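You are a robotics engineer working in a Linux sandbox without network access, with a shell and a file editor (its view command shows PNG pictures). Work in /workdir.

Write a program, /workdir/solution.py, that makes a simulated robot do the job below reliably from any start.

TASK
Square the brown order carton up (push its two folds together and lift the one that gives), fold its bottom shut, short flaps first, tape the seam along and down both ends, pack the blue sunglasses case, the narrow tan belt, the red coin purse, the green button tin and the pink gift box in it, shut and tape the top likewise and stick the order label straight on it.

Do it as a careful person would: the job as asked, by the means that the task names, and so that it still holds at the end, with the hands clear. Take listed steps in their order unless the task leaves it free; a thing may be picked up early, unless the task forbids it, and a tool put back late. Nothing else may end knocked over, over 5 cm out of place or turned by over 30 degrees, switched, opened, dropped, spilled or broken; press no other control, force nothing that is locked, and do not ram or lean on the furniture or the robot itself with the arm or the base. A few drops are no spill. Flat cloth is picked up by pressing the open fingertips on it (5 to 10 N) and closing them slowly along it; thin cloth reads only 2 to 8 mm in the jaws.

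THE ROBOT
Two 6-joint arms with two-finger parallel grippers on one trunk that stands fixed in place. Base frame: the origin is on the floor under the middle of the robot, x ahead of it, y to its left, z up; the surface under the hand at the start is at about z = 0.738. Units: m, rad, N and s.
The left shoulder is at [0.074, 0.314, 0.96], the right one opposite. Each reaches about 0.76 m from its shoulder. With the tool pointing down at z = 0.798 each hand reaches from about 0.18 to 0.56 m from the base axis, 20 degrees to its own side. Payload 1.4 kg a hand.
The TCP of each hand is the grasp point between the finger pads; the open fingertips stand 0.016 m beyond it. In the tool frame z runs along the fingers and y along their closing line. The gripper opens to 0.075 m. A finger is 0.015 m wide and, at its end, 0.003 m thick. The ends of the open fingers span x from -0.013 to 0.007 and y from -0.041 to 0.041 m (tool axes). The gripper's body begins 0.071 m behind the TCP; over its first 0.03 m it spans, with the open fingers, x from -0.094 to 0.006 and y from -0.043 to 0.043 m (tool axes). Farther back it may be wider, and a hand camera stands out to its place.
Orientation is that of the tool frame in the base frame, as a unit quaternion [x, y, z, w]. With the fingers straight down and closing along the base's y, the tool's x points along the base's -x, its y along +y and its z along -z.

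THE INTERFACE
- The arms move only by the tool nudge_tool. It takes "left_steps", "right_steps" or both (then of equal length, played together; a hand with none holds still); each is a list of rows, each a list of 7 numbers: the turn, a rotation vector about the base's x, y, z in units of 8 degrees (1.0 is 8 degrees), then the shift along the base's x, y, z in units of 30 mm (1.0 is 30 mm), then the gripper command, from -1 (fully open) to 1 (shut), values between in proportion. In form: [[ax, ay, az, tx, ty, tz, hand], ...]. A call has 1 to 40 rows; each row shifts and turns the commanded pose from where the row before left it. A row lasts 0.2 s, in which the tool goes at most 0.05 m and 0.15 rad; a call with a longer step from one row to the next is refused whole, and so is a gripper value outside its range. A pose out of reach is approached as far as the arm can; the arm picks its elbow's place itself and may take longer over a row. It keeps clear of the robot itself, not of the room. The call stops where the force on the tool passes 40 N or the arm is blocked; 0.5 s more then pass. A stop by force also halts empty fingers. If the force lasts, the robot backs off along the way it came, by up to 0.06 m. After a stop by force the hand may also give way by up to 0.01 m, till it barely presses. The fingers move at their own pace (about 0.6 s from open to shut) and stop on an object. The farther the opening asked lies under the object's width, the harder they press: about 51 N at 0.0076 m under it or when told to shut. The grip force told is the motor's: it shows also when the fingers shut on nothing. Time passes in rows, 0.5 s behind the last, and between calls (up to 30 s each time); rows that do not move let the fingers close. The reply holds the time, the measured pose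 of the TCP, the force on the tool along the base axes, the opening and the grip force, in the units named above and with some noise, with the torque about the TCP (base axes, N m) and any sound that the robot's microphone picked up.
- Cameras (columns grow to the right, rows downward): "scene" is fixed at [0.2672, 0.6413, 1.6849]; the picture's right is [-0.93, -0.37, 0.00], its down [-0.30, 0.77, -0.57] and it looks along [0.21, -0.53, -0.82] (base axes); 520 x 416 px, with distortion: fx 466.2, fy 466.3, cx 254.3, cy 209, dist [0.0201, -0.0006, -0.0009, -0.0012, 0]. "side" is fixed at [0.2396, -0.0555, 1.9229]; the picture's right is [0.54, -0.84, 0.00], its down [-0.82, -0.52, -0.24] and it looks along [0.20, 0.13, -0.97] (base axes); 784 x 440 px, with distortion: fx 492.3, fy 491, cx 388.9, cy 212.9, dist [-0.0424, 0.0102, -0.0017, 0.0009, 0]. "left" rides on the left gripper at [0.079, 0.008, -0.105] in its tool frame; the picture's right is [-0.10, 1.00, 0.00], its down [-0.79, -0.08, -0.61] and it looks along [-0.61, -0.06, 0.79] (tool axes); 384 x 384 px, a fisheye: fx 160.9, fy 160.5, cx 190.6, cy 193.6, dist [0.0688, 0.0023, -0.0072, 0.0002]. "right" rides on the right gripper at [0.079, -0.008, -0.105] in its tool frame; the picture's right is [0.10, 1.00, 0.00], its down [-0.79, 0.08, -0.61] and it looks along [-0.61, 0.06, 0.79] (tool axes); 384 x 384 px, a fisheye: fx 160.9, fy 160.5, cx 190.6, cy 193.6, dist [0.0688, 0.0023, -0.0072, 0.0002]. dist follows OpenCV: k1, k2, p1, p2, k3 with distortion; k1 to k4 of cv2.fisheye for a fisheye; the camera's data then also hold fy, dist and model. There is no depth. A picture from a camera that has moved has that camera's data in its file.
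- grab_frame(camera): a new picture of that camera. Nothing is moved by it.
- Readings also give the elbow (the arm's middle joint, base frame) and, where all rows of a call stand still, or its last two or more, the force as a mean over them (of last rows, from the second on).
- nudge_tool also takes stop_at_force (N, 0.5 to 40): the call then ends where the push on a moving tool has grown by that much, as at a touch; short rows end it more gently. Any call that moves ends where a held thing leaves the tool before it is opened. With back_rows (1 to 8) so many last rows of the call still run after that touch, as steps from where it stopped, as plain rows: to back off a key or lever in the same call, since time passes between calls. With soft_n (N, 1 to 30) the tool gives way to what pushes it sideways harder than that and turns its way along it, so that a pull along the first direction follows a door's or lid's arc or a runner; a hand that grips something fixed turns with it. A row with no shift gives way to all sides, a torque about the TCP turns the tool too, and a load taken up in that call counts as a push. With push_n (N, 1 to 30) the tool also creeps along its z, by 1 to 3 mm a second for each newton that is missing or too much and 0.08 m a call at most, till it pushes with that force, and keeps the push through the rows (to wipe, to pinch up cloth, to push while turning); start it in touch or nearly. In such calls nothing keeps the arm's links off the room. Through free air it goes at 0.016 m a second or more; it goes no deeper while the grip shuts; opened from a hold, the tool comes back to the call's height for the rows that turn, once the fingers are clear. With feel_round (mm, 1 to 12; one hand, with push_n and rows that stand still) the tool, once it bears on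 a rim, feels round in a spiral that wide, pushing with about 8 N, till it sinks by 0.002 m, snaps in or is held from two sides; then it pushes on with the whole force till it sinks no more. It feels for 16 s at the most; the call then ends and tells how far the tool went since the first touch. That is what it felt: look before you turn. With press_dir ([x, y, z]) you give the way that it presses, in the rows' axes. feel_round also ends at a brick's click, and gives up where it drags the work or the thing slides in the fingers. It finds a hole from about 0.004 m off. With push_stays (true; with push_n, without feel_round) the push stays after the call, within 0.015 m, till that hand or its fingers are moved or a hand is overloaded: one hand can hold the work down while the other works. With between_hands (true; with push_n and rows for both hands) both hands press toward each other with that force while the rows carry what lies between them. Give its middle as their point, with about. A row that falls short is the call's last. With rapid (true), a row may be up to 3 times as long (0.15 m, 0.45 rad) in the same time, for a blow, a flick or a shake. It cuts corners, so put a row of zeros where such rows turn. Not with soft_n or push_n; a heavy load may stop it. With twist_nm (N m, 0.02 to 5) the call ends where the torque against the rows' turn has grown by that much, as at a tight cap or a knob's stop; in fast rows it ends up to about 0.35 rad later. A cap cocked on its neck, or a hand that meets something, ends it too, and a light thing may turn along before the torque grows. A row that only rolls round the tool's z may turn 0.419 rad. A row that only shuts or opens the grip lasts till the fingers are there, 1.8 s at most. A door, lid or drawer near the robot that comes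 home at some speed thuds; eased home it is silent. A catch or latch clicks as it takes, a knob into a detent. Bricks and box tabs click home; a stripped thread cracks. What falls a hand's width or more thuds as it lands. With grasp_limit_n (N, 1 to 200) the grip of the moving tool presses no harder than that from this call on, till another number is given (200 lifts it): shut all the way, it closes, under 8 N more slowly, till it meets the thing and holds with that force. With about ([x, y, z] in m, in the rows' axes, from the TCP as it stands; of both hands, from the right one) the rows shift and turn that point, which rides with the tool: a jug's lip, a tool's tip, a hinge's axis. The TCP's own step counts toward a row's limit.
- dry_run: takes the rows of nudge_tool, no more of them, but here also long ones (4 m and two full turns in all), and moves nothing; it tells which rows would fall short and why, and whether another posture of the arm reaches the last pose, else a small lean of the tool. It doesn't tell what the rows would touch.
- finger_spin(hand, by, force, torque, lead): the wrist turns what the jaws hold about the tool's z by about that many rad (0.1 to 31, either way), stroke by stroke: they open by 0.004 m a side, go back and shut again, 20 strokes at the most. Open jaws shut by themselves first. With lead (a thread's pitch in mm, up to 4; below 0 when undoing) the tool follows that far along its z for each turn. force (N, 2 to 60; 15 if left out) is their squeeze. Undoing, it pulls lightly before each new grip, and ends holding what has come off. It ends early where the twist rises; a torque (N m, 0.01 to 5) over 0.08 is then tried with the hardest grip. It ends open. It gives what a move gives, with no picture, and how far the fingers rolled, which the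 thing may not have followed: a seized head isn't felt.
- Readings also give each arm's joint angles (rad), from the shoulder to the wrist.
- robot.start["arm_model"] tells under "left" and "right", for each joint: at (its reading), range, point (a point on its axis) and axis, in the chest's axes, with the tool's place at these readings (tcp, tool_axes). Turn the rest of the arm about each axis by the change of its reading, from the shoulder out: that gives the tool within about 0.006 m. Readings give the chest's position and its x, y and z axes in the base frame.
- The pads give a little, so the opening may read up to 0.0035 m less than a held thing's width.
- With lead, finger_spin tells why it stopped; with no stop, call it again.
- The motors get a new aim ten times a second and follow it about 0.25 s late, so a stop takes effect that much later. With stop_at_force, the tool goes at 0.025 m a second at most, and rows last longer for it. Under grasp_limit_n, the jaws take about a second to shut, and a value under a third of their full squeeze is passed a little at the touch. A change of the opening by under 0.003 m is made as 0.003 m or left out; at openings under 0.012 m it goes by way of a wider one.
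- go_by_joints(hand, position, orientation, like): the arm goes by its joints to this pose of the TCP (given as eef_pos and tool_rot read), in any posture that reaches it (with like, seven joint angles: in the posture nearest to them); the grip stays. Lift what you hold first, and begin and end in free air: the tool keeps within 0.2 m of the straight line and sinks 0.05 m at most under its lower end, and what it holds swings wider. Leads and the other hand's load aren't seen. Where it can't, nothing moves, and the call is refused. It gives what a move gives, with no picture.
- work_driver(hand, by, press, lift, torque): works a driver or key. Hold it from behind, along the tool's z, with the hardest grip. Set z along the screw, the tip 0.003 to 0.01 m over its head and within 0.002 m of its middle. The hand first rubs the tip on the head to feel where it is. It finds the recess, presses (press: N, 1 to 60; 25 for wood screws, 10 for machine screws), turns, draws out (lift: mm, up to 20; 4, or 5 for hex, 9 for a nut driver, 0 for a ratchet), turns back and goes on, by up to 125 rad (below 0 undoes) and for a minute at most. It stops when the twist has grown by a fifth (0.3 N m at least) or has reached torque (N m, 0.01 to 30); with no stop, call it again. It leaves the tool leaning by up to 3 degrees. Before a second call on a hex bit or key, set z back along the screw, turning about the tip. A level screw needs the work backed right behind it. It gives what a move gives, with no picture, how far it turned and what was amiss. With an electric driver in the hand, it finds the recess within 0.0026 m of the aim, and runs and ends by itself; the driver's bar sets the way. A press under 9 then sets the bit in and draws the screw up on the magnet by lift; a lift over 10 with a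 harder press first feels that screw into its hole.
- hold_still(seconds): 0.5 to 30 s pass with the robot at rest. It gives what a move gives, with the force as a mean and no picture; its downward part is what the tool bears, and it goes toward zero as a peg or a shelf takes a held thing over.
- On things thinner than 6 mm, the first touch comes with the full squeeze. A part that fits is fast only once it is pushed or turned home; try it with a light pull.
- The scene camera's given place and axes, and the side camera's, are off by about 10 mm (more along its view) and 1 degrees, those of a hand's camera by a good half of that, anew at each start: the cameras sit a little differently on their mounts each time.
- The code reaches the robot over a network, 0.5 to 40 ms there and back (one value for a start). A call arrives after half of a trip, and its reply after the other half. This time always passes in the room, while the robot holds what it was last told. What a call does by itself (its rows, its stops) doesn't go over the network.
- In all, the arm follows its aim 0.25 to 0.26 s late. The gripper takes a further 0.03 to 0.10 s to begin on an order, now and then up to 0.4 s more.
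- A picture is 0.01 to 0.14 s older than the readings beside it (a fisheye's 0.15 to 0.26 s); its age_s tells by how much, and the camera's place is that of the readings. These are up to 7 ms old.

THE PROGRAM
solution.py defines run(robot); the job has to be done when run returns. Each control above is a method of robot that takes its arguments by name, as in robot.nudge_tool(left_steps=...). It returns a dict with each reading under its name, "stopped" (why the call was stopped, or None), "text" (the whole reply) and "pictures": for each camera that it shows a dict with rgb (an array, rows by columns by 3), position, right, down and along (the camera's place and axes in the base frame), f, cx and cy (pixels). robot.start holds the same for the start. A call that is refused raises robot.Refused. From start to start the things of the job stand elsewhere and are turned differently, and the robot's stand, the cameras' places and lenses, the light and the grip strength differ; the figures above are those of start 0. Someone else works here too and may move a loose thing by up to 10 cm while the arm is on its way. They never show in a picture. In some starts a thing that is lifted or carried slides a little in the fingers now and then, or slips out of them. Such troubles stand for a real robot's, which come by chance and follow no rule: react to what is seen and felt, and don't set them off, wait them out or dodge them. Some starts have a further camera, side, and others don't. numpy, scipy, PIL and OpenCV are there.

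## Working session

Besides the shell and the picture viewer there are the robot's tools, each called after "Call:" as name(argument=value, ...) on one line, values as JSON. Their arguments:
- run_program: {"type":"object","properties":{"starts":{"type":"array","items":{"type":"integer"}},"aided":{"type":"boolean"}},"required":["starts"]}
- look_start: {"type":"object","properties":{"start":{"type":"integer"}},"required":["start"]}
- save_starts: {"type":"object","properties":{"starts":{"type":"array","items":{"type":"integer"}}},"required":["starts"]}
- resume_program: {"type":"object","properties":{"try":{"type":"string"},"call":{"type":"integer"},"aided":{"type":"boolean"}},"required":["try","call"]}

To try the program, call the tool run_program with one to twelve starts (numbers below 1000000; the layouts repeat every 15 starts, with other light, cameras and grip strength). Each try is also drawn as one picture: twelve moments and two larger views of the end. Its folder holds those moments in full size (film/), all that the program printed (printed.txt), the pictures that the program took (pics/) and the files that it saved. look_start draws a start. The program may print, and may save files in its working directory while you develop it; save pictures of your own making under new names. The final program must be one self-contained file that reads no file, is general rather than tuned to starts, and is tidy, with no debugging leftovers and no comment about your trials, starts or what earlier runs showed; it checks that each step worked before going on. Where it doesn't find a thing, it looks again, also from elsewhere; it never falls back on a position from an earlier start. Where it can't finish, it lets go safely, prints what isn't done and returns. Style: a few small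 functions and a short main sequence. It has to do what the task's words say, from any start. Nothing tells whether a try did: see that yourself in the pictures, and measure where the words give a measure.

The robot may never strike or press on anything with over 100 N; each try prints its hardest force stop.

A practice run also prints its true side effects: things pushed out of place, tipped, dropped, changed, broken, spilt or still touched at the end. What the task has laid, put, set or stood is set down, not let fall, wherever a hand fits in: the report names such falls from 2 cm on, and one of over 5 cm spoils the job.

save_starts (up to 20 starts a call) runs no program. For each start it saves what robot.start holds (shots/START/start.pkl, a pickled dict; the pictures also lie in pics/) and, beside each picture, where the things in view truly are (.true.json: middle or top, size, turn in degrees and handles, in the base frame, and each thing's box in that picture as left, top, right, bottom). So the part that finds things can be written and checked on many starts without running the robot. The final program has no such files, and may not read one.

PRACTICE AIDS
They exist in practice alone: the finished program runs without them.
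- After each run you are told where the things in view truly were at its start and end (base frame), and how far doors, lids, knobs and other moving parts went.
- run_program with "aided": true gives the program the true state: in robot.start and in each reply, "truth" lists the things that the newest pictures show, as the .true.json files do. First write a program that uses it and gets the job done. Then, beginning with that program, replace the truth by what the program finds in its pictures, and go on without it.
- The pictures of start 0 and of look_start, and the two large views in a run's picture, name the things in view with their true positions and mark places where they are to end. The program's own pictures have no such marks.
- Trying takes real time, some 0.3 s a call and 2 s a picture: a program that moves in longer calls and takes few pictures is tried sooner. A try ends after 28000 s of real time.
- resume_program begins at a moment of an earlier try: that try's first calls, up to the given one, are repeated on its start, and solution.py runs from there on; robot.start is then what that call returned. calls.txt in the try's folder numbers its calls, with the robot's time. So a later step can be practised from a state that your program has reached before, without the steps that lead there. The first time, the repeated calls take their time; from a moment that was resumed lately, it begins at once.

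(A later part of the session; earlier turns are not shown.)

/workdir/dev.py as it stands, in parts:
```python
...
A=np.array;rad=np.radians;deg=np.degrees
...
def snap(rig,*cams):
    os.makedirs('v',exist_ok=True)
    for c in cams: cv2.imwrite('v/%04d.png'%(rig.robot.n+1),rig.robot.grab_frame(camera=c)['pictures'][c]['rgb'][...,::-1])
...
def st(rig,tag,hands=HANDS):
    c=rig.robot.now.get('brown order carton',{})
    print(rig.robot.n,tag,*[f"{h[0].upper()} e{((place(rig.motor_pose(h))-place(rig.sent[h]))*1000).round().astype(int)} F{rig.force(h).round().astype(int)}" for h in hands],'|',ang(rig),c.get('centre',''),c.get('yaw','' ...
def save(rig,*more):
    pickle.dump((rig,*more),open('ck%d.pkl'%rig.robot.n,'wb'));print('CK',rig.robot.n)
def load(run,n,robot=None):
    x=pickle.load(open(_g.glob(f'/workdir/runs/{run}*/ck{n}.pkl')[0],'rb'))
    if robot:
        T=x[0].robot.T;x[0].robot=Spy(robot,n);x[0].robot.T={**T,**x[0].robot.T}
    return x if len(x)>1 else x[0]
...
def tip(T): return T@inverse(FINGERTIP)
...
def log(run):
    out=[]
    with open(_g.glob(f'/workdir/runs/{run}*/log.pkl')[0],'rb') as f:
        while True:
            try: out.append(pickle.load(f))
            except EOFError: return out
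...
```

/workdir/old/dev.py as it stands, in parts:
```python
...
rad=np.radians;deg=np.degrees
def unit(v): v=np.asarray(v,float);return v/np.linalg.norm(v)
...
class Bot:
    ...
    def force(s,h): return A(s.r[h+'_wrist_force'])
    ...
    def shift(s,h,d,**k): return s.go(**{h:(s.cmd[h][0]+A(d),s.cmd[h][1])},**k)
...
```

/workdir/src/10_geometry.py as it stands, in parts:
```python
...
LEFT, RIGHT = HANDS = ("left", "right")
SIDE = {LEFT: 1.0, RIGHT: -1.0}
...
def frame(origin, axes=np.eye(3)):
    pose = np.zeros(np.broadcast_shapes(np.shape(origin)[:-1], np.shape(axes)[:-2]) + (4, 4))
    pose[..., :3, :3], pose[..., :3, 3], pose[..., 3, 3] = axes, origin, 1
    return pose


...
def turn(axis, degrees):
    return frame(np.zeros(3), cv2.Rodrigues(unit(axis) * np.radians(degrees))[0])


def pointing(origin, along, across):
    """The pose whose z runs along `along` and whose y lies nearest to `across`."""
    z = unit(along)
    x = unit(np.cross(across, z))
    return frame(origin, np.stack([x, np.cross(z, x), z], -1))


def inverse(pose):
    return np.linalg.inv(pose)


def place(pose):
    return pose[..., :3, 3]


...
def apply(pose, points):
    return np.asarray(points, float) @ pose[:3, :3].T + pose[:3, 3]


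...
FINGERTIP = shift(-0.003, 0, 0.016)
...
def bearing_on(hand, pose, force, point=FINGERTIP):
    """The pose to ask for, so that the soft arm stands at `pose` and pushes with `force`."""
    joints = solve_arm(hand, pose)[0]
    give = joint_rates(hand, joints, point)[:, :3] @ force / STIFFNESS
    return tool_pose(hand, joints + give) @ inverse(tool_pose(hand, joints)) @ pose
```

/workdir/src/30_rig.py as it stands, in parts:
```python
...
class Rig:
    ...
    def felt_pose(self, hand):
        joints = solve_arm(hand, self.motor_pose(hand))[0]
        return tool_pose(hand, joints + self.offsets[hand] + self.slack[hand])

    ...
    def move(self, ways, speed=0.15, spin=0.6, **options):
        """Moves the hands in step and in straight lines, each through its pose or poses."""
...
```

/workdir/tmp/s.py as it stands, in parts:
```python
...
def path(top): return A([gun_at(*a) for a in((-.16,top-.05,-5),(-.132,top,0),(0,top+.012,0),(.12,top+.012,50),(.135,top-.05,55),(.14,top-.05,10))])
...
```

```bash
cd /workdir && for r in 002_start12 003_start12 004_start4; do echo == $r; tail -n +2 runs/$r/solution.py | cut -c1-200 | head -30; grep -v '^  #' runs/$r/printed.txt | cut -c1-220 | head -24; done
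```

```text
== 002_start12
from scipy.spatial.transform import Rotation as Rot
def run(robot):
    print(os.getcwd(), os.listdir('.'))
    t=time.time()
    def show(r):
        print('t',r['time'],r['right_eef_pos'],r['right_tool_rot'],r['right_wrist_force'],r['stopped'],list(r['pictures']),round(time.time()-t,1))
    r=robot.nudge_tool(right_steps=[[0,0,0,0,-1,0,-1]]*3); print(r['text']); print(list(r)); show(r)
    for i in range(3):
        r=robot.nudge_tool(right_steps=[[0,0,0,0,0,0,-1]]*1); show(r)
    for i in range(5):
        r=robot.nudge_tool(right_steps=[[0,0,0,0,0,0.1,-1]]*1); show(r)
    for i in range(5):
        r=robot.nudge_tool(right_steps=[[0,0,0,0,0,-0.1,-1]]*1); show(r)
    r=robot.dry_run(right_steps=[[0,0,0,20,0,0,-1]]); print(r)
    r=robot.hold_still(seconds=10); show(r)
    r=robot.grab_frame(camera='right'); print(r['text'],list(r)); print(time.time()-t)
    print([x['name'] for x in r['truth']])
    r=robot.go_by_joints(hand='right',position=[0.45,-0.26,0.88],orientation=[0,1,0,0]); print(r['text']); show(r)
    r=robot.grab_frame(camera='right'); print(r['truth'])
    r=robot.go_by_joints(hand='right',position=[0.52,-0.29,0.84],orientation=[0,1,0,0]); show(r)
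    r=robot.grab_frame(camera='right')
    r=robot.grab_frame(camera='side')
    print(time.time()-t)
/workdir/runs/002_start12 ['.link', 'solution.py', 'printed.txt', 'pics']
time: 1.1
left_eef_pos: [0.1871, 0.6285, 0.9576]
left_tool_rot: [-0.002, 1.0, 0.004, -0.001]
left_wrist_force: [0.4, 0.3, 0.1]
left_wrist_torque: [-0.01, 0.01, 0.02]
left_finger_gap: 0.0749
left_gripper_force: 0.1
left_joint angles: [-1.089, 0.375, 0.0, 1.468, 1.292, 1.576, -1.084]
left_elbow: [0.1138, 0.4029, 1.2061]
right_eef_pos: [0.3168, -0.439, 0.9536]
right_tool_rot: [0.006, 1.0, -0.006, -0.001]
right_wrist_force: [-1.5, 1.0, -0.1]
right_wrist_torque: [0.01, 0.0, -0.02]
right_finger_gap: 0.0749
right_gripper_force: 0.0
right_joint angles: [-0.428, 0.227, 0.0, 1.676, 1.234, 1.583, -0.415]
right_elbow: [0.132, -0.3329, 1.217]
right joints allow a turn about the tool's z of: [2.618, -1.571]
chest position: [-0.0001, 0.0001, 0.9601]
chest axes: [[1.0, 0.0, 0.0], [0.0, 1.0, 0.0], [0.0, 0.0, 1.0]]
['stopped', 'text', 'time', 'left_eef_pos', 'left_tool_rot', 'left_wrist_force', 'left_wrist_torque', 'left_finger_gap', 'left_gripper_force', 'left_joint angles', 'left_elbow', 'right_eef_pos', 'right_tool_rot', 'right_
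t 1.1 [0.3168, -0.439, 0.9536] [0.006, 1.0, -0.006, -0.001] [-1.5, 1.0, -0.1] None [] 1.1
t 1.9 [0.3169, -0.4392, 0.9537] [0.007, 1.0, -0.006, -0.001] [-1.8, -0.3, -0.4] None [] 1.7
== 003_start12
from dev import *
def run(robot):
    b=Bot(robot);c=b.T['brown order carton'];zt=c['foot_top_z'][0]
    u=rot(UP,rad(c['yaw']))@[1,0,0];v=np.cross(UP,u);O=A(c['centre'])-0.12*u;O[2]=zt
    P=lambda a,z,x=0:O+a*u+z*UP+x*v
    Rt=lambda t:rot(v,rad(t))@aim(-UP,-u)   # t>0: fingers point to the left
    print(Rt(30)[:,2])
    b.grip={'left':1,'right':1}
    b.jgo(tip(P(-0.02,0.1),Rt(-20)),tip(P(0.425,0.1),Rt(25)));b.st('above')
    b.go(tip(P(-0.02,0.02),Rt(-20)),tip(P(0.425,0.02),Rt(25)));b.snap('left','right')
    for z in (0.01,0.005,0,-0.005,-0.01,0.0):
        b.go(tip(P(-0.02,z),Rt(-20)),tip(P(0.425,z),Rt(25)));b.st(z)
    for d in (0.01,0.005,0,-0.005):
        b.go(tip(P(-d,0),Rt(-20)),tip(P(0.408+d,0),Rt(25)));b.st(d)
    b.snap('left','right','side')
    for th in (5,10,20,30,45,60,75,90):
        t=rad(th);s=min(0.03,th*0.0006);R=Rt(25+th/6)
        F=P(0.24+0.163*np.cos(t),0.163*np.sin(t))
        T=F+s*R[:,2] if th<55 else P(0.24+0.135*np.cos(t),0.135*np.sin(t))
        b.go(tip(P(0.003,0.001),Rt(-20-th/5)),tip(T,R),v=0.06);b.st(th)
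        if th in(30,90):b.snap('scene','side')
    b.shift('right',0.04*u);b.st('back');b.shift('right',0.04*u);b.st('back');b.snap('scene','left','right')
[ 0.044  0.498 -0.866]
1 above L e[1. 2. 0.] F[-2.5 -0.5 -0.6] R e[-1.  0.  2.] F[ 0.3 -0.3  0.3] | bbf=0 bw=178 lbf=0 ltf=0 lw=2 rbf=0 rw=2 [0.396, 0.148, 0.741] -95.0 0
5 0.01 L e[1. 1. 1.] F[-0.5  0.6  0.6] R e[-1.  2.  1.] F[0.1 0.4 0.5] | bbf=0 bw=178 lbf=0 ltf=0 lw=2 rbf=0 rw=2 [0.396, 0.148, 0.741] -95.0 0
6 0.005 L e[0. 1. 2.] F[-1.6 -0.9  2.5] R e[-1.  1.  0.] F[-1.1 -0.7  0.1] | bbf=0 bw=178 lbf=0 ltf=0 lw=2 rbf=0 rw=2 [0.396, 0.148, 0.741] -95.0 0
7 0 L e[-1. -1.  4.] F[-0.5 -0.1  7.5] R e[0. 1. 0.] F[-0.5  0.1  0.8] | bbf=0 bw=178 lbf=0 ltf=0 lw=2 rbf=0 rw=2 [0.396, 0.148, 0.741] -95.0 0
8 -0.005 L e[-3. -3.  7.] F[-0.6  1.5  9.8] R e[0. 2. 3.] F[-1.8 -1.1  9.4] | bbf=0 bw=178 lbf=0 ltf=0 lw=2 rbf=0 rw=2 [0.396, 0.148, 0.741] -95.0 0
9 -0.01 L e[-5. -5.  9.] F[ 0.7  2.  13.9] R e[-1.  3.  7.] F[-0.4 -4.7 18.6] | bbf=0 bw=178 lbf=0 ltf=0 lw=2 rbf=0 rw=2 [0.396, 0.148, 0.741] -95.0 0
10 0.0 L e[-4. -4.  2.] F[ 1.4 -0.2  0.9] R e[-1.  2. -1.] F[2.2 0.4 0.5] | bbf=0 bw=178 lbf=0 ltf=0 lw=2 rbf=0 rw=2 [0.396, 0.148, 0.741] -95.0 0
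11 0.01 L e[-2.  0. -1.] F[2.1 1.1 1.8] R e[-2. -4. -1.] F[ 0.9 -6.4  6. ] | bbf=0 bw=178 lbf=0 ltf=0 lw=2 rbf=0 rw=2 [0.396, 0.148, 0.741] -95.0 0
12 0.005 L e[-1.  4. -1.] F[1.9 2.9 4.9] R e[-2. -9. -1.] F[-0.1 -8.   9.2] | bbf=0 bw=178 lbf=0 ltf=0 lw=2 rbf=0 rw=2 [0.396, 0.148, 0.741] -95.0 0
13 0 L e[-1.  8. -1.] F[1.5 4.8 7. ] R e[ -3. -13.  -1.] F[ -0.1 -12.5  16.4] | bbf=0 bw=178 lbf=0 ltf=0 lw=2 rbf=0 rw=2 [0.396, 0.148, 0.741] -95.0 0
14 -0.005 L e[-1. 11. -1.] F[2.8 7.2 8.8] R e[ -4. -17.  -1.] F[  0.  -14.6  17.8] | bbf=0 bw=178 lbf=0 ltf=0 lw=2 rbf=0 rw=2 [0.396, 0.148, 0.741] -95.0 0
18 5 L e[-2.  7. -2.] F[-1.3  1.2  2.6] R e[-4. -6. -4.] F[ 2.  -1.6 -1.7] | bbf=0 bw=178 lbf=0 ltf=0 lw=2 rbf=0 rw=2 [0.397, 0.153, 0.741] -95.0 0
19 10 L e[-1.  7. -2.] F[-2.   2.5  2.9] R e[-3. -8. -5.] F[-1.2 -2.7 -1.8] | bbf=0 bw=178 lbf=0 ltf=0 lw=2 rbf=0 rw=2 [0.396, 0.153, 0.744] -95.0 1
20 20 L e[-1.  8. -2.] F[-1.5  3.3  2.5] R e[ -6. -15.  -9.] F[ 0.1 -6.8 -1.5] | bbf=0 bw=178 lbf=0 ltf=0 lw=2 rbf=0 rw=2 [0.396, 0.155, 0.749] -95.0 4
21 30 L e[-1. 11. -2.] F[-0.9  5.3  4.7] R e[-10. -22. -12.] F[-1.8 -9.7 -1. ] | bbf=0 bw=168 lbf=0 ltf=0 lw=11 rbf=0 rw=11 [0.395, 0.158, 0.746] -96.0 2
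24 45 L e[ 0. 18. -2.] F[ 2.2  8.7 10.1] R e[-14. -33. -15.] F[  0.6 -15.5   5. ] | bbf=0 bw=154 fbf=0 lbf=0 ltf=0 lw=25 rbf=0 rw=25 [0.396, 0.165, 0.741] -96.0 0
25 60 L e[ 0. 22. -3.] F[ 1.5 12.7 12.2] R e[-19. -46. -18.] F[  0.1 -22.9  13.1] | bbf=0 bw=145 fbf=0 lbf=0 ltf=0 lw=34 rbf=0 rw=34 [0.396, 0.17, 0.741] -97.0 0
26 75 L e[0. 0. 0.] F[0.1 3.8 5.6] R e[0. 0. 0.] F[-0.1 -3.4  0.7] | bbf=0 bw=149 fbf=0 lbf=0 ltf=0 lw=30 rbf=0 rw=30 [0.394, 0.176, 0.746] -99.0 2
27 90 L e[0. 0. 0.] F[-1.7  3.   4.7] R e[0. 0. 0.] F[ 1.2 -2.9  0.3] | bbf=0 bw=148 fbf=0 lbf=0 ltf=0 lw=31 rbf=0 rw=31 [0.392, 0.18, 0.746] -100.0 2
30 back L e[ 0. -1.  0.] F[-1.4  2.4  4.7] R e[ 6. 12.  2.] F[0.6 0.7 0.3] | bw=175 fbf=0 ftf=0 lbf=0 ltf=0 lw=4 rbf=0 rw=4 [0.394, 0.176, 0.741] -99.0 0
31 back L e[ 0. -1.  0.] F[-0.3  2.6  3.9] R e[ 7. 13. -1.] F[2.3 0.1 0.2] | fbf=0 ftf=0 lbf=0 ltf=0 lw=4 rw=4 [0.394, 0.176, 0.741] -99.0 0
== 004_start4
from dev import *
def run(robot):
    b=Bot(robot);c=b.T['brown order carton'];zt=c['foot_top_z'][0]
    u=rot(UP,rad(c['yaw']))@[1,0,0];v=np.cross(UP,u);O=A(c['centre'])-0.12*u;O[2]=zt
    P=lambda a,z,x=0:O+a*u+z*UP+x*v
    Rt=lambda t:rot(v,rad(t))@rot(u,rad(20))@aim(-UP,-u)
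    b.grip={'left':1,'right':1}
    b.jgo(tip(P(-0.02,0.1),Rt(-20)),tip(P(0.425,0.1),Rt(15)))
    b.go(tip(P(-0.02,0.004),Rt(-20)),tip(P(0.425,0.004),Rt(15)));b.st('low')
    for d in (0.005,-0.005):
        b.go(tip(P(-d,.002),Rt(-20)),tip(P(0.408+d,.003),Rt(15)));b.st(d)
    def arc(th,r,al):
        return tip(P(0.24+r*np.cos(rad(th)),r*np.sin(rad(th))),Rt(al))
    def Lf(t): return tip(P(0.003,0.002),Rt(-t))
    for th,r,al in ((10,.160,15),(20,.160,20),(30,.160,30),(40,.160,50),(50,.15,60),(55,.135,60),(70,.135,55),(90,.135,50)):
        b.go(Lf(20+th/5),arc(th,r,al),v=0.06);b.st(th)
    b.snap('scene','right')
    for top in (90,105,120):
        b.go(Lf(top-52),arc(90,.135,45));
        b.go(right=arc(top,.135,40));b.st(top)
        b.go(right=[arc(t,.135,45) for t in np.linspace(top,top-55,6)]);b.st('back')
    b.snap('scene','left','right')
2 low L e[-1.  0.  1.] F[-0.8 -0.2  2.9] R e[0. 0. 2.] F[-1.8  0.4  0.7] | bbf=0 bw=178 fbf=0 lbf=0 ltf=0 lw=2 rbf=0 [0.511, 0.155, 0.741] -95.0 0
3 0.005 L e[ 0. 10.  2.] F[-0.2  6.6 11.1] R e[-1.  0.  0.] F[-1.3 -0.4  1.3] | bbf=0 btf=0 bw=178 lbf=0 ltf=0 lw=2 rbf=0 [0.511, 0.155, 0.741] -95.0 0
4 -0.005 L e[ 1. 18.  2.] F[-2.2  9.7 13.9] R e[ 0. -3.  0.] F[-2.1 -1.9  2.8] | bbf=0 btf=0 bw=178 lbf=0 ltf=0 lw=2 rbf=0 [0.512, 0.159, 0.741] -95.0 0
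5 10 L e[ 1. 17.  1.] F[-5.5  8.  14.3] R e[ 1. -2. -2.] F[ 1.6 -0.1 -0.7] | bbf=0 bw=178 fbf=0 lbf=0 ltf=0 lw=2 rbf=0 [0.512, 0.164, 0.741] -95.0 0
6 20 L e[ 0. 17.  1.] F[-4.5  8.4 13.9] R e[ 0. -1. -2.] F[3.2 1.1 0. ] | bbf=0 btf=0 bw=178 fbf=0 lbf=0 ltf=0 lw=2 rbf=0 [0.512, 0.164, 0.741] -95.0 0
7 30 L e[ 1. 16.  2.] F[-3.6  8.4 13. ] R e[-1. -1. -2.] F[ 1.2  0.3 -0.5] | bbf=0 btf=0 bw=178 fbf=0 lbf=0 ltf=0 lw=2 rbf=0 [0.512, 0.164, 0.741] -95.0 0
8 40 L e[ 2. 12.  2.] F[-2.1  8.7 14.7] R e[ 1. -1.  2.] F[-1.2  0.8  0.7] | bbf=0 bw=178 fbf=0 ftf=0 lbf=0 ltf=0 lw=2 rbf=0 [0.512, 0.164, 0.741] -95.0 0
9 50 L e[ 3. 10.  2.] F[-2.7  8.3 12.5] R e[ 0. -2.  0.] F[-2.8 -1.2 -0.1] | bbf=0 btf=0 bw=178 fbf=0 lbf=0 ltf=0 lw=2 rbf=0 [0.512, 0.162, 0.741] -95.0 0
10 55 L e[ 3. 10.  2.] F[-1.5  6.7 10.2] R e[-2.  0.  0.] F[-1.7 -0.1  0.9] | bbf=0 btf=0 bw=178 fbf=0 lbf=0 ltf=0 lw=2 rbf=0 [0.512, 0.161, 0.741] -95.0 0
11 70 L e[3. 8. 3.] F[-2.4  6.   9.1] R e[ 0. -2. -1.] F[-1.   0.1 -0.4] | bbf=0 btf=0 bw=178 fbf=0 lbf=0 ltf=0 lw=2 rbf=0 [0.512, 0.16, 0.741] -95.0 0
12 90 L e[4. 6. 3.] F[-1.2  5.1  8. ] R e[ 0. -1.  2.] F[-1.9 -1.8  0.8] | bbf=0 btf=0 bw=178 fbf=0 ftf=0 lbf=0 ltf=0 lw=2 [0.511, 0.156, 0.741] -95.0 0
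16 90 L e[4. 6. 3.] F[-1.4  5.1  7.3] R e[0. 0. 2.] F[-3.6 -1.6  0.4] | bbf=0 btf=0 bw=178 fbf=0 ftf=0 lbf=0 ltf=0 lw=2 rbf=0   
17 back L e[4. 6. 3.] F[-1.3  6.2  7.7] R e[1. 0. 3.] F[0.2 0.8 0. ] | bbf=0 btf=0 bw=178 fbf=0 ftf=0 lbf=0 ltf=0 lw=2 rbf=0   
19 105 L e[3. 1. 4.] F[-0.3  1.8  3.7] R e[-1.  0.  2.] F[-2.2 -1.5 -1.4] | bbf=0 btf=0 bw=178 fbf=0 ftf=0 lbf=0 ltf=0 lw=2 rbf=0   
20 back L e[3. 1. 4.] F[-0.7  2.   3.4] R e[-1. -1. -1.] F[ 0.3 -0.1  0.8] | bbf=0 btf=0 bw=178 fbf=0 ftf=0 lbf=0 ltf=0 lw=2 rbf=0   
22 120 L e[ 3. -1. 10.] F[1.1 0.  7.4] R e[0. 0. 1.] F[-3.3 -2.6  0.4] | bbf=0 btf=0 bw=178 fbf=0 ftf=0 lbf=0 ltf=0 lw=2 rbf=0   
23 back L e[ 3. -1. 10.] F[1.7 2.3 7.9] R e[ 0. -1. -1.] F[ 2.   0.7 -0.7] | bbf=0 btf=0 bw=178 fbf=0 ftf=0 lbf=0 ltf=0 lw=2 rbf=0   
```

```bash
cd /workdir && cat > solution.py <<'E'
import sys; sys.path.insert(0,'/workdir')
from dev import *
def run(robot):
    rig,C=load('015',32,robot)
    def P(h,a,z,t,fa=0,fz=0): return bearing_on(h,tip(C@shift(0,-a,z)@turn(X,-t*SIDE[h])@pointing([0,0,0],-Z,Y)),C[:3,:3]@[0,-fa,fz])
    for ll,zl,lr,zr in((35,.002,-4,.003),(35,.004,-4,.003),(35,.003,30,.008),(35,.003,30,.011),(35,.003,30,.005),(22,.003,22,.009),(35,.006,30,.009),(0,.002,30,.009),(5,.002,5,.004)):
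        t=rig.robot.T['back wall'];C=frame(t['pivot'][:2]+[.739])@turn(Z,deg(np.arctan2(-t['axis'][1],-t['axis'][0])))@shift(0,.406,0)
        z0=t['pivot'][2]-.739
        rig.move({LEFT:[P(LEFT,-.016,z,ll) for z in(.04,zl+.001)],RIGHT:[P(RIGHT,.422,z,lr) for z in(.04,zr)]})
        H=lambda f,z:{LEFT:P(LEFT,-.004,zl,ll,f,0),RIGHT:P(RIGHT,.410,zr+z,lr,-f,0)}
        rig.move(H(4,0),.04);zz=[(place(inverse(C)@rig.felt_pose(h)@FINGERTIP)*1000).round(1)[1:] for h in HANDS];o=[]
        for f in (5,9,13,18):
            rig.move(H(f,.03),.06);o.append(rig.robot.T['left wall']['now'])
            if o[-1]>6:break
        print((ll,zl,lr,zr),'%.3f'%z0,*zz,o,rig.force(RIGHT).round())
        rig.move({h:[H(4,.03)[h],H(4,0)[h],H(-3,0)[h]] for h in HANDS},.08)
E
```

```text
(no output)
```

Call:
resume_program(try="015_start4", call=32, aided=true)

```text
start 4: the program ran to its end; ended at 112 s after 63 calls; force stops 0; side effects: ord gun was pushed out of place; ord carton back is still touched; picture: runs/016_start4/film.png
truly, at the start (base frame, m): brown order carton middle [0.511, 0.155, 0.741], turned -95.0 degrees; blue sunglasses case middle [0.521, 0.509, 0.76], turned -55.0 degrees; brown order carton inside top [0.467, 0.159, 0.828], turned -95.0 degrees; narrow tan belt middle [0.565, 0.595, 0.757], turned -58.0 degrees; red coin purse middle [0.47, 0.43, 0.755], turned -53.0 degrees; green button tin middle [0.617, 0.51, 0.755], turned -38.0 degrees; pink gift box middle [0.419, 0.51, 0.758], turned -64.0 degrees; order label middle [0.549, -0.458, 0.814], turned -74.0 degrees; brown order carton back bottom flap middle [0.403, -0.006, 0.751], turned to 0.0 degrees (shut 90.0, open 0.0); brown order carton right bottom flap middle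 [0.404, -0.041, 0.744], turned to -0.0 degrees (shut 90.0, open 0.0); brown order carton front bottom flap middle [0.418, 0.163, 0.741], turned to 0.0 degrees (shut 90.0, open 0.0); brown order carton back wall middle [0.497, -0.014, 0.751], turned to 178.0 degrees (shut 90.0, open 0.0); brown order carton left bottom flap middle [0.425, 0.198, 0.748], turned to 0.0 degrees (shut 90.0, open 0.0); brown order carton left wall middle [0.514, 0.19, 0.748], turned to 2.0 degrees (shut 90.0, open 0.0); brown order carton back top flap middle [0.59, -0.022, 0.751], turned to 0.0 degrees (shut 90.0, open 0.0); cream picking tray middle [0.519, 0.508, 0.745], turned -58.0 degrees
truly, at the end (base frame, m): blue sunglasses case middle [0.521, 0.509, 0.76], turned -55.0 degrees; brown order carton inside top [0.415, 0.024, 0.832], turned -87.0 degrees; narrow tan belt middle [0.565, 0.595, 0.757], turned -58.0 degrees; red coin purse middle [0.47, 0.43, 0.755], turned -53.0 degrees; green button tin middle [0.617, 0.51, 0.755], turned -38.0 degrees; pink gift box middle [0.419, 0.51, 0.758], turned -64.0 degrees; order label middle [0.549, -0.458, 0.814], turned -75.0 degrees; red tape gun middle [0.497, -0.333, 0.768], turned 5.0 degrees; brown order carton back wall middle [0.467, -0.141, 0.749], turned to 178.0 degrees (shut 90.0, open 0.0); brown order carton left wall middle [0.458, 0.064, 0.753], turned to 2.0 degrees (shut 90.0, open 0.0); brown order carton right bottom flap middle [0.379, -0.18, 0.741], turned to 0.0 degrees (shut 90.0, open 0.0); brown order carton back top flap middle [0.561, -0.137, 0.749], turned to 0.2 degrees (shut 90.0, open 0.0); brown order carton back bottom flap middle [0.374, -0.145, 0.749], turned to 0.2 degrees (shut 90.0, open 0.0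); brown order carton left bottom flap middle [0.368, 0.06, 0.753], turned to 0.1 degrees (shut 90.0, open 0.0); brown order carton left top flap middle [0.548, 0.068, 0.753], turned to 0.1 degrees (shut 90.0, open 0.0); brown order carton front bottom flap middle [0.366, 0.025, 0.745], turned to 0.0 degrees (shut 90.0, open 0.0)
truly, parts that move: brown order carton back bottom flap turns from 90 (shut) to 0 (open) degrees: 0 at the start, 0 to 0.2 on the way, 0.2 at the end; brown order carton right bottom flap turns from 90 (shut) to 0 (open) degrees: -0 at the start, -0 to -0 on the way, 0 at the end; brown order carton front bottom flap turns from 90 (shut) to 0 (open) degrees: 0 at the start, 0 to 0 on the way, 0 at the end; brown order carton back wall turns from 90 (shut) to 0 (open) degrees: 178 at the start, 177.9 to 178 on the way, 178 at the end; brown order carton left bottom flap turns from 90 (shut) to 0 (open) degrees: 0 at the start, 0 to 0.1 on the way, 0.1 at the end; brown order carton left wall turns from 90 (shut) to 0 (open) degrees: 2 at the start, 2 to 2.1 on the way, 2 at the end; brown order carton back top flap turns from 90 (shut) to 0 (open) degrees: 0 at the start, 0 to 0.2 on the way, 0.2 at the end; brown order carton right wall turns from 90 (shut) to 0 (open) degrees: 2 at the start, 2 to 2.1 on the way, 2 at the end
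(35, 0.002, -4, 0.003) 0.010 [2.9 2.3] [-406.5    4.3] [2.0, 2.0, 2.0, 2.0] [ -3. -15.   1.]
(35, 0.004, -4, 0.003) 0.010 [1.4 5.8] [-407.     3.5] [2.0, 2.0, 2.0, 2.1] [  2. -14.   0.]
(35, 0.003, 30, 0.008) 0.010 [-2.2  6.8] [-395.6   26.1] [2.0, 2.0, 2.0, 2.0] [-3.  0.  0.]
(35, 0.003, 30, 0.011) 0.010 [-1.7  7.3] [-398.2   18.6] [2.0, 2.0, 2.0, 2.0] [-0. -0.  0.]
(35, 0.003, 30, 0.005) 0.010 [-1.1  4.2] [-397.1   14.7] [2.0, 2.0, 2.0, 2.0] [-1.  1.  0.]
(22, 0.003, 22, 0.009) 0.010 [-3.3  7.5] [-401.6   12.5] [2.0, 2.0, 2.0, 2.0] [ 3. -1. -0.]
(35, 0.006, 30, 0.009) 0.010 [-2.4  8.5] [-400.    15.3] [2.0, 2.0, 2.0, 2.0] [ 1. -1.  0.]
(0, 0.002, 30, 0.009) 0.010 [-1.2  2.9] [-401.1   13. ] [2.0, 2.0, 2.0, 2.0] [-2. -0. -0.]
(5, 0.002, 5, 0.004) 0.008 [1.2 3.1] [-407.4    5.6] [2.0, 2.0, 2.0, 2.0] [-1. -0. -0.]
```

```bash
cd /workdir && diff runs/004_start4/solution.py runs/005_start8/solution.py; for r in 005_start8 005_start13; do echo == $r; grep -v '^  #' runs/$r/printed.txt | sed 's/[a-z]*f=0 //g' | cut -c1-150 | head -12; done; python - <<'E'
from dev import *
l=log('016')[0]['truth'];rig,C=load('015',32)
for k,t in rig.robot.T.items():
    if 'pivot' in t and k in l: print(k,*[(apply(inverse(C),l[k][x])*1000).round() for x in('pivot','centre','handles') if x in t])
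E
```

```text
4,23c4,22
<     b=Bot(robot);c=b.T['brown order carton'];zt=c['foot_top_z'][0]
<     u=rot(UP,rad(c['yaw']))@[1,0,0];v=np.cross(UP,u);O=A(c['centre'])-0.12*u;O[2]=zt
<     P=lambda a,z,x=0:O+a*u+z*UP+x*v
<     Rt=lambda t:rot(v,rad(t))@rot(u,rad(20))@aim(-UP,-u)
<     b.grip={'left':1,'right':1}
<     b.jgo(tip(P(-0.02,0.1),Rt(-20)),tip(P(0.425,0.1),Rt(15)))
<     b.go(tip(P(-0.02,0.004),Rt(-20)),tip(P(0.425,0.004),Rt(15)));b.st('low')
<     for d in (0.005,-0.005):
<         b.go(tip(P(-d,.002),Rt(-20)),tip(P(0.408+d,.003),Rt(15)));b.st(d)
<     def arc(th,r,al):
<         return tip(P(0.24+r*np.cos(rad(th)),r*np.sin(rad(th))),Rt(al))
<     def Lf(t): return tip(P(0.003,0.002),Rt(-t))
<     for th,r,al in ((10,.160,15),(20,.160,20),(30,.160,30),(40,.160,50),(50,.15,60),(55,.135,60),(70,.135,55),(90,.135,50)):
<         b.go(Lf(20+th/5),arc(th,r,al),v=0.06);b.st(th)
<     b.snap('scene','right')
<     for top in (90,105,120):
<         b.go(Lf(top-52),arc(90,.135,45));
<         b.go(right=arc(top,.135,40));b.st(top)
<         b.go(right=[arc(t,.135,45) for t in np.linspace(top,top-55,6)]);b.st('back')
<     b.snap('scene','left','right')
---
>     b=Bot(robot);g=np.random.default_rng(1)
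>     def pick(h):
>         s=SIGN[h]
>         while True:
>             p=A([g.uniform(.3,.52),s*g.uniform(.12,.45),g.uniform(.88,1.05)])
>             z=unit([g.uniform(-.2,1.6),s*g.uniform(-1.6,.5),-1])
>             R=rot(z,g.uniform(-1.6,1.6))@aim(z,[0,1,0]);q,m=ik(h,p,R)
>             if m>0.1 and (p+R@[.09,0,-.11])[2]>0.88 and s*(p+R@[.09,0,-.11])[1]>0.08: return p,R
>     b.snap('scene','side','left','right')
>     for i in range(22):
>         L,R=pick('left'),pick('right')
>         b.jgo(L,R);b.snap('left','right')
>         if i in(5,10):
>             for d in(.1,-.1):
>                 b.jgo(fk('left',ik('left',*L)[0]+d*A([1,-.5,.5,1,1,1])),fk('right',ik('right',*R)[0]+d*A([1,-.5,.5,1,1,1])));b.jgo(L,R);b.snap('left','right')
>             b.took(robot.hold_still(seconds=1));b.snap('left','right')
>         if i%6==0:b.snap('scene','side')
>     for gp in(0.05,0.025,0):
>         b.gap(gp,gp);b.snap('left','right')
== 005_start8
== 005_start13
back bottom flap [ -51. -285.   12.] [ -94. -286.   12.] [[-128. -325.   12.]]
right bottom flap [ -46. -321.    5.] [ -89. -321.    5.] [[-125. -294.    4.]]
back wall [   1. -405.   10.] [   0. -285.   12.]
left bottom flap [-48. -81.   9.] [-91. -81.   9.] [[-125. -108.   10.]]
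left wall [  -1. -165.   10.] [ -1. -80.   9.]
back top flap [  51. -286.   12.] [  94. -285.   12.] [[ 129. -284.   12.]]
left top flap [ 46. -80.   9.] [ 89. -80.   9.] [[124. -79.   9.]]
right wall [  -0. -235.    4.] [  -0. -321.    5.]
```

```bash
cd /workdir && sed -i 's/^STIFFNESS.*/STIFFNESS = np.array([295.0, 270.0, 270.0, 15.5, 13.0, 10.5])/' src/10_geometry.py && cat > solution.py <<'E'
import sys; sys.path.insert(0,'/workdir')
from dev import *
def run(robot):
    rig,C=load('015',32,robot)
    def P(h,a,z,t,fa=0,fz=0): return bearing_on(h,tip(C@shift(0,-a,z)@turn(X,-t*SIDE[h])@pointing([0,0,0],-Z,Y)),C[:3,:3]@[0,-fa,fz])
    both=lambda z,f:{LEFT:P(LEFT,.04,z,0,0,f),RIGHT:P(RIGHT,.366,z,0,0,f)}
    rig.move(both(.05,0));rig.move(both(.01,-7),.05)
    C=shift(.41,.245,.739);rig.move(both(.01,-7),.08);rig.move(both(.06,0));save(rig,C)
    for ll,zl,lr,zr,dl,dr in((35,.003,30,.008,0,0),(35,.003,30,.011,0,0),(35,.003,30,.005,0,0),(22,.003,22,.009,0,0),(35,.006,30,.009,0,0),(0,.002,30,.009,0,0),(0,.002,-4,.004,25,25),(35,.004,-4,.004,0,0),(20,.003,8,.004,0,0)):
        t=rig.robot.T['back wall'];C=frame(t['pivot'][:2]+[.739])@turn(Z,deg(np.arctan2(-t['axis'][1],-t['axis'][0])))@shift(0,.41,0)
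        z0=t['pivot'][2]-.739
        rig.move({LEFT:[P(LEFT,-.016,z,ll) for z in(.04,zl+.001)],RIGHT:[P(RIGHT,.424,z,lr) for z in(.04,zr)]})
        H=lambda f,z,k=0:{LEFT:P(LEFT,-.002,zl,ll+k*dl,f,0),RIGHT:P(RIGHT,.412,zr+z,lr+k*dr,-f,0)}
        rig.move(H(4,0),.04);zz=[(place(inverse(C)@rig.felt_pose(h)@FINGERTIP)*1000).round(1)[1:] for h in HANDS];o=[]
        for f,k in ((5,0),(10,0),(16,0),(16,1),(23,1),(30,1)):
            rig.move(H(f,.03,k),.06);o.append(rig.robot.T['left wall']['now'])
            if o[-1]>6 or (f>9 and rig.force(RIGHT)[1]>-3):break
        print((ll,zl,lr,zr),'%.3f'%z0,*zz,o,rig.force(RIGHT).round())
        rig.move({h:[H(4,.03)[h],H(4,0)[h],H(-3,0)[h]] for h in HANDS},.08)
E
```

```text
(no output)
```

Call:
resume_program(try="015_start4", call=32, aided=true)

```text
start 4: the program ran to its end; ended at 113 s after 58 calls; force stops 0; side effects: ord carton left is still touched; picture: runs/017_start4/film.png
truly, at the start (base frame, m): brown order carton middle [0.511, 0.155, 0.741], turned -95.0 degrees; blue sunglasses case middle [0.521, 0.509, 0.76], turned -55.0 degrees; brown order carton inside top [0.467, 0.159, 0.828], turned -95.0 degrees; narrow tan belt middle [0.565, 0.595, 0.757], turned -58.0 degrees; red coin purse middle [0.47, 0.43, 0.755], turned -53.0 degrees; green button tin middle [0.617, 0.51, 0.755], turned -38.0 degrees; pink gift box middle [0.419, 0.51, 0.758], turned -64.0 degrees; order label middle [0.549, -0.458, 0.814], turned -74.0 degrees; brown order carton back bottom flap middle [0.403, -0.006, 0.751], turned to 0.0 degrees (shut 90.0, open 0.0); brown order carton right bottom flap middle [0.404, -0.041, 0.744], turned to -0.0 degrees (shut 90.0, open 0.0); brown order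 carton front bottom flap middle [0.418, 0.163, 0.741], turned to 0.0 degrees (shut 90.0, open 0.0); brown order carton back wall middle [0.497, -0.014, 0.751], turned to 178.0 degrees (shut 90.0, open 0.0); brown order carton left bottom flap middle [0.425, 0.198, 0.748], turned to 0.0 degrees (shut 90.0, open 0.0); brown order carton left wall middle [0.514, 0.19, 0.748], turned to 2.0 degrees (shut 90.0, open 0.0); brown order carton back top flap middle [0.59, -0.022, 0.751], turned to 0.0 degrees (shut 90.0, open 0.0); cream picking tray middle [0.519, 0.508, 0.745], turned -58.0 degrees
truly, at the end (base frame, m): brown order carton middle [0.419, 0.176, 0.741], turned -91.0 degrees; blue sunglasses case middle [0.521, 0.509, 0.76], turned -55.0 degrees; brown order carton inside top [0.375, 0.177, 0.828], turned -91.0 degrees; narrow tan belt middle [0.565, 0.595, 0.757], turned -58.0 degrees; red coin purse middle [0.47, 0.43, 0.755], turned -53.0 degrees; green button tin middle [0.617, 0.51, 0.755], turned -38.0 degrees; pink gift box middle [0.419, 0.51, 0.758], turned -64.0 degrees; order label middle [0.549, -0.458, 0.814], turned -74.0 degrees; brown order carton left wall middle [0.42, 0.211, 0.748], turned to 2.0 degrees (shut 90.0, open 0.0); brown order carton left top flap middle [0.51, 0.209, 0.748], turned to 0.1 degrees (shut 90.0, open 0.0); brown order carton left bottom flap middle [0.33, 0.213, 0.748], turned to -0.2 degrees (shut 90.0, open 0.0); brown order carton right wall middle [0.414, -0.03, 0.744], turned to 2.0 degrees (shut 90.0, open 0.0); brown order carton front top flap middle [0.513, 0.173, 0.741], turned to 0.1 degrees (shut 90.0, open 0.0); brown order carton front bottom flap middle [0.325, 0.178, 0.741], turned to 0.4 degrees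 (shut 90.0, open 0.0); brown order carton right bottom flap middle [0.324, -0.027, 0.744], turned to -0.1 degrees (shut 90.0, open 0.0); brown order carton back wall middle [0.415, 0.006, 0.751], turned to 178.0 degrees (shut 90.0, open 0.0)
truly, parts that move: brown order carton back bottom flap turns from 90 (shut) to 0 (open) degrees: 0 at the start, 0 to 0.3 on the way, 0.3 at the end; brown order carton right bottom flap turns from 90 (shut) to 0 (open) degrees: -0 at the start, -0.1 to -0 on the way, -0.1 at the end; brown order carton front bottom flap turns from 90 (shut) to 0 (open) degrees: 0 at the start, 0 to 0.7 on the way, 0.4 at the end; brown order carton back wall turns from 90 (shut) to 0 (open) degrees: 178 at the start, 166.9 to 178 on the way, 178 at the end; brown order carton left bottom flap turns from 90 (shut) to 0 (open) degrees: 0 at the start, -0.3 to 0.1 on the way, -0.2 at the end; brown order carton left wall turns from 90 (shut) to 0 (open) degrees: 2 at the start, 2 to 13.1 on the way, 2 at the end; brown order carton back top flap turns from 90 (shut) to 0 (open) degrees: 0 at the start, 0 to 0.3 on the way, 0.3 at the end; brown order carton left top flap turns from 90 (shut) to 0 (open) degrees: 0 at the start, 0 to 0.1 on the way, 0.1 at the end
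CK 36
(35, 0.003, 30, 0.008) 0.010 [-1.4  6. ] [-408.1   12.1] [2.0, 2.0] [-2. -1. -1.]
(35, 0.003, 30, 0.011) 0.010 [-4.8  6.9] [-403.8   14.1] [2.0, 2.0] [ 1.  0. -2.]
(35, 0.003, 30, 0.005) 0.010 [-1.2  6.4] [-408.7    8.1] [2.0, 2.1, 2.1, 2.1, 2.0] [ 0.  0. -0.]
(22, 0.003, 22, 0.009) 0.010 [-2.1  5.3] [-408.    11.7] [2.0, 2.0] [ 3. -0. -0.]
(35, 0.006, 30, 0.009) 0.006 [-6.1  9. ] [-403.9   13.4] [2.0, 2.0] [-1.  0.  0.]
(0, 0.002, 30, 0.009) 0.010 [-7.3  2.4] [-405.2   13.6] [2.0, 2.0] [-0.  0. -1.]
(0, 0.002, -4, 0.004) 0.004 [0.6 2.5] [-409.9    5.4] [2.0, 2.0, 2.1, 2.1, 2.2, 13.1] [  0. -26.   3.]
(35, 0.004, -4, 0.004) 0.010 [0.4 5.8] [-408.8    4.6] [2.2, 3.8, 2.0] [ 1.  0. -1.]
(20, 0.003, 8, 0.004) 0.010 [-1.2  5.8] [-407.4    5.5] [2.1, 2.1, 2.0] [-1. -1.  0.]
```

```bash
cd /workdir && cat > solution.py <<'E'
import sys; sys.path.insert(0,'/workdir')
from dev import *
def run(robot):
    rig,C=load('017',36,robot)
    def P(h,a,z,t,fa=0,fz=0): return bearing_on(h,tip(C@shift(0,-a,z)@turn(X,-t*SIDE[h])@pointing([0,0,0],-Z,Y)),C[:3,:3]@[0,-fa,fz])
    for ll,lr in((35,-4),(35,6),(35,18),(48,-4),(48,6),(22,-4),(22,6),(22,18),(10,-4),(10,6),(35,-14)):
        t=rig.robot.T['back wall'];C=frame(t['pivot'][:2]+[.739])@turn(Z,deg(np.arctan2(-t['axis'][1],-t['axis'][0])))@shift(0,.41,0)
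        z0=t['pivot'][2]-.739
        rig.move({LEFT:[P(LEFT,-.016,z,ll) for z in(.04,.002)],RIGHT:[P(RIGHT,.424,z,lr) for z in(.04,.001)]})
        H=lambda f,z:{LEFT:P(LEFT,-.002,0,ll,f,-3-f/8),RIGHT:P(RIGHT,.411,z,lr,-f,0)}
        rig.move({LEFT:P(LEFT,0,.001,ll,2),RIGHT:P(RIGHT,.41,0,lr,-2)},.04)
        rig.move(H(5,0),.04);zz=[(place(inverse(C)@rig.felt_pose(h)@FINGERTIP)*1000).round(1)[1:] for h in HANDS];o=[]
        for f in (6,11,16,20,24,28,32,36):
            if rig.move(H(f,.03),.06):break
            o.append(rig.robot.T['left wall']['now'])
            if o[-1]>6 or (f>9 and rig.force(RIGHT)[1]>-3):break
        print((ll,lr),'%.3f'%z0,*zz,o,rig.force(RIGHT).round())
        rig.move({h:[H(4,.03)[h],H(4,0)[h],H(-3,0)[h]] for h in HANDS},.08)
E
```

```text
(no output)
```

Call:
resume_program(try="017_start4", call=36, aided=true)

```text
start 4: the program ran to its end; ended at 137 s after 81 calls; force stops 1, the hardest at 40 N; side effects: ord gun was pushed out of place; ord carton back is still touched; picture: runs/018_start4/film.png
truly, at the start (base frame, m): brown order carton middle [0.511, 0.155, 0.741], turned -95.0 degrees; blue sunglasses case middle [0.521, 0.509, 0.76], turned -55.0 degrees; brown order carton inside top [0.467, 0.159, 0.828], turned -95.0 degrees; narrow tan belt middle [0.565, 0.595, 0.757], turned -58.0 degrees; red coin purse middle [0.47, 0.43, 0.755], turned -53.0 degrees; green button tin middle [0.617, 0.51, 0.755], turned -38.0 degrees; pink gift box middle [0.419, 0.51, 0.758], turned -64.0 degrees; order label middle [0.549, -0.458, 0.814], turned -74.0 degrees; brown order carton back bottom flap middle [0.403, -0.006, 0.751], turned to 0.0 degrees (shut 90.0, open 0.0); brown order carton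 right bottom flap middle [0.404, -0.041, 0.744], turned to -0.0 degrees (shut 90.0, open 0.0); brown order carton front bottom flap middle [0.418, 0.163, 0.741], turned to 0.0 degrees (shut 90.0, open 0.0); brown order carton back wall middle [0.497, -0.014, 0.751], turned to 178.0 degrees (shut 90.0, open 0.0); brown order carton left bottom flap middle [0.425, 0.198, 0.748], turned to 0.0 degrees (shut 90.0, open 0.0); brown order carton left wall middle [0.514, 0.19, 0.748], turned to 2.0 degrees (shut 90.0, open 0.0); brown order carton back top flap middle [0.59, -0.022, 0.751], turned to 0.0 degrees (shut 90.0, open 0.0); cream picking tray middle [0.519, 0.508, 0.745], turned -58.0 degrees
truly, at the end (base frame, m): brown order carton middle [0.342, -0.04, 0.745], turned -72.0 degrees; blue sunglasses case middle [0.521, 0.509, 0.76], turned -55.0 degrees; brown order carton inside top [0.301, -0.057, 0.832], turned -72.0 degrees; narrow tan belt middle [0.565, 0.595, 0.757], turned -58.0 degrees; red coin purse middle [0.47, 0.43, 0.755], turned -53.0 degrees; green button tin middle [0.617, 0.51, 0.755], turned -38.0 degrees; pink gift box middle [0.419, 0.51, 0.758], turned -64.0 degrees; order label middle [0.549, -0.458, 0.814], turned -75.0 degrees; brown order carton back wall middle [0.396, -0.202, 0.749], turned to 178.0 degrees (shut 90.0, open 0.0); brown order carton left top flap middle [0.416, 0.021, 0.753], turned to 0.1 degrees (shut 90.0, open 0.0); brown order carton left wall middle [0.331, -0.007, 0.753], turned to 2.0 degrees (shut 90.0, open 0.0); brown order carton back top flap middle [0.485, -0.172, 0.749], turned to 0.3 degrees (shut 90.0, open 0.0); brown order carton back bottom flap middle [0.307, -0.231, 0.749], turned to 0.3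 degrees (shut 90.0, open 0.0); red tape gun middle [0.506, -0.351, 0.768], turned 14.0 degrees; brown order carton front top flap middle [0.431, -0.011, 0.745], turned to 0.1 degrees (shut 90.0, open 0.0); brown order carton left bottom flap middle [0.246, -0.036, 0.753], turned to 0.2 degrees (shut 90.0, open 0.0)
truly, parts that move: brown order carton back bottom flap turns from 90 (shut) to 0 (open) degrees: 0 at the start, 0 to 0.4 on the way, 0.3 at the end; brown order carton right bottom flap turns from 90 (shut) to 0 (open) degrees: -0 at the start, -0 to -0 on the way, -0 at the end; brown order carton front bottom flap turns from 90 (shut) to 0 (open) degrees: 0 at the start, 0 to 0.1 on the way, 0 at the end; brown order carton back wall turns from 90 (shut) to 0 (open) degrees: 178 at the start, 168.2 to 178 on the way, 178 at the end; brown order carton left bottom flap turns from 90 (shut) to 0 (open) degrees: 0 at the start, 0 to 0.3 on the way, 0.2 at the end; brown order carton left wall turns from 90 (shut) to 0 (open) degrees: 2 at the start, 2 to 11.8 on the way, 2 at the end; brown order carton back top flap turns from 90 (shut) to 0 (open) degrees: 0 at the start, 0 to 0.3 on the way, 0.3 at the end; brown order carton left top flap turns from 90 (shut) to 0 (open) degrees: 0 at the start, -0.2 to 0.1 on the way, 0.1 at the end
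(35, -4) 0.010 [0.4 1.2] [-410.7    1.3] [2.0, 2.1, 11.8] [ -1. -14.   1.]
  # 54 ['stopped in row 1 (right hand): the arm was blocked (hand on something outside); the commanded pose is now the measured one']
(35, 6) 0.010 [ 1.  -0.3] [-409.3    0.3] [2.0, 2.0, 2.0, 2.0, 2.0, 2.0, 2.0] [-1. -1. -0.]
(35, 18) 0.004 [-8.  1.] [-384.7    7.5] [2.0, 2.0] [-2. -0. -1.]
(48, -4) 0.004 [-5.3  0.7] [-399.9    5.2] [2.0, 2.0] [-2. -0.  1.]
(48, 6) 0.004 [-2.2  0.4] [-395.8    5.6] [2.0, 2.0] [1. 0. 0.]
(22, -4) 0.004 [-1.8  0.9] [-401.1    5.1] [2.0, 2.0] [1. 0. 1.]
(22, 6) 0.004 [-1.6  0.2] [-396.8    5.5] [2.0, 2.0] [ 1. -0. -0.]
(22, 18) 0.004 [1.5 0.8] [-404.6    6.1] [2.5, 8.8] [  3. -12.   0.]
  # 91 ['stopped in row 6 (right hand): the force on the tool passed its limit at 40 N (the readings are from after the stop); the commanded pose is now the measured one']
(10, -4) 0.010 [ 2.6 -0.2] [-409.6   -0.3] [2.0, 2.1, 2.1, 2.1, 11.7] [  5. -21.   3.]
  # 110 ['stopped in row 1 (right hand): the arm was blocked (hand on something outside); the commanded pose is now the measured one']
(10, 6) 0.010 [ 1.1 -0.8] [-408.8    0.3] [2.0, 2.0, 2.0, 2.0, 2.0, 2.0] [-1.  0.  1.]
(35, -14) 0.004 [-5.9  0. ] [-402.     5.1] [2.0, 2.0] [-1.  0. -0.]
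```

```bash
cd /workdir && cat > solution.py <<'E'
import sys; sys.path.insert(0,'/workdir')
from dev import *
def run(robot):
    rig,C=load('017',36,robot)
    def P(h,a,z,t,fa=0,fz=0): return bearing_on(h,tip(C@shift(0,-a,z)@turn(X,-t*SIDE[h])@pointing([0,0,0],-Z,Y)),C[:3,:3]@[0,-fa,fz])
    t=rig.robot.T['back wall'];C=frame(t['pivot'][:2]+[.739])@turn(Z,deg(np.arctan2(-t['axis'][1],-t['axis'][0])))@shift(0,.41,0)
    rig.move({LEFT:[P(LEFT,-.016,z,35) for z in(.04,.002)],RIGHT:[P(RIGHT,.424,z,-5) for z in(.04,.002)]})
    rig.move({LEFT:P(LEFT,0,.001,35,2),RIGHT:P(RIGHT,.41,.001,-5,-2)},.04)
    H=lambda f,z:{LEFT:P(LEFT,-.002,0,35,f,-3-f/8),RIGHT:P(RIGHT,.411,z,-5,-f,0)}
    rig.move(H(5,.001),.04)
    for f in (6,12,15,18,21,24):
        rig.move(H(f,.03),.06);st(rig,f)
        if rig.robot.T['left wall']['now']>6:break
    def at(th,f,s,ll,lr,deep=.008):
        p=A([.24+.17*np.cos(rad(th)),.004+.17*np.sin(rad(th))]);u=unit(p)*f
        return {LEFT:P(LEFT,s-.002,.001+.002*(s>0),ll,u[0],0),RIGHT:P(RIGHT,s+p[0]+.004,p[1]-deep,lr,*-u)}
    for a in ((20,7,0,35,-5),(35,6,0,35,-8),(50,5,0,35,-10),(65,5,0,35,-10),(78,4,.03,40,-10),(90,4,.065,45,-8)):
        rig.move(at(*a),.06);st(rig,a[0])
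    snap(rig,'scene','left','right');save(rig,C)
    for top in (90,110,120,130):
        s=.065-.17*np.cos(rad(top));ll=min(60,top-48)
        rig.move(at(top-8,3,s,ll,-3),.06);rig.move(at(top,3,s,ll,-3),.06);st(rig,top)
        rig.move({RIGHT:[at(t,0,s,ll,-3)[RIGHT] for t in np.linspace(top,top-50,6)]});st(rig,'back')
        rig.move({RIGHT:[at(t,0,s,ll,-3)[RIGHT] for t in np.linspace(top-50,top-10,6)]},.08)
    rig.move({RIGHT:[at(t,0,s,ll,-3)[RIGHT] for t in np.linspace(top-10,top-60,6)]});st(rig,'back')
    snap(rig,'scene','left','right');save(rig)
E
```

```text
(no output)
```

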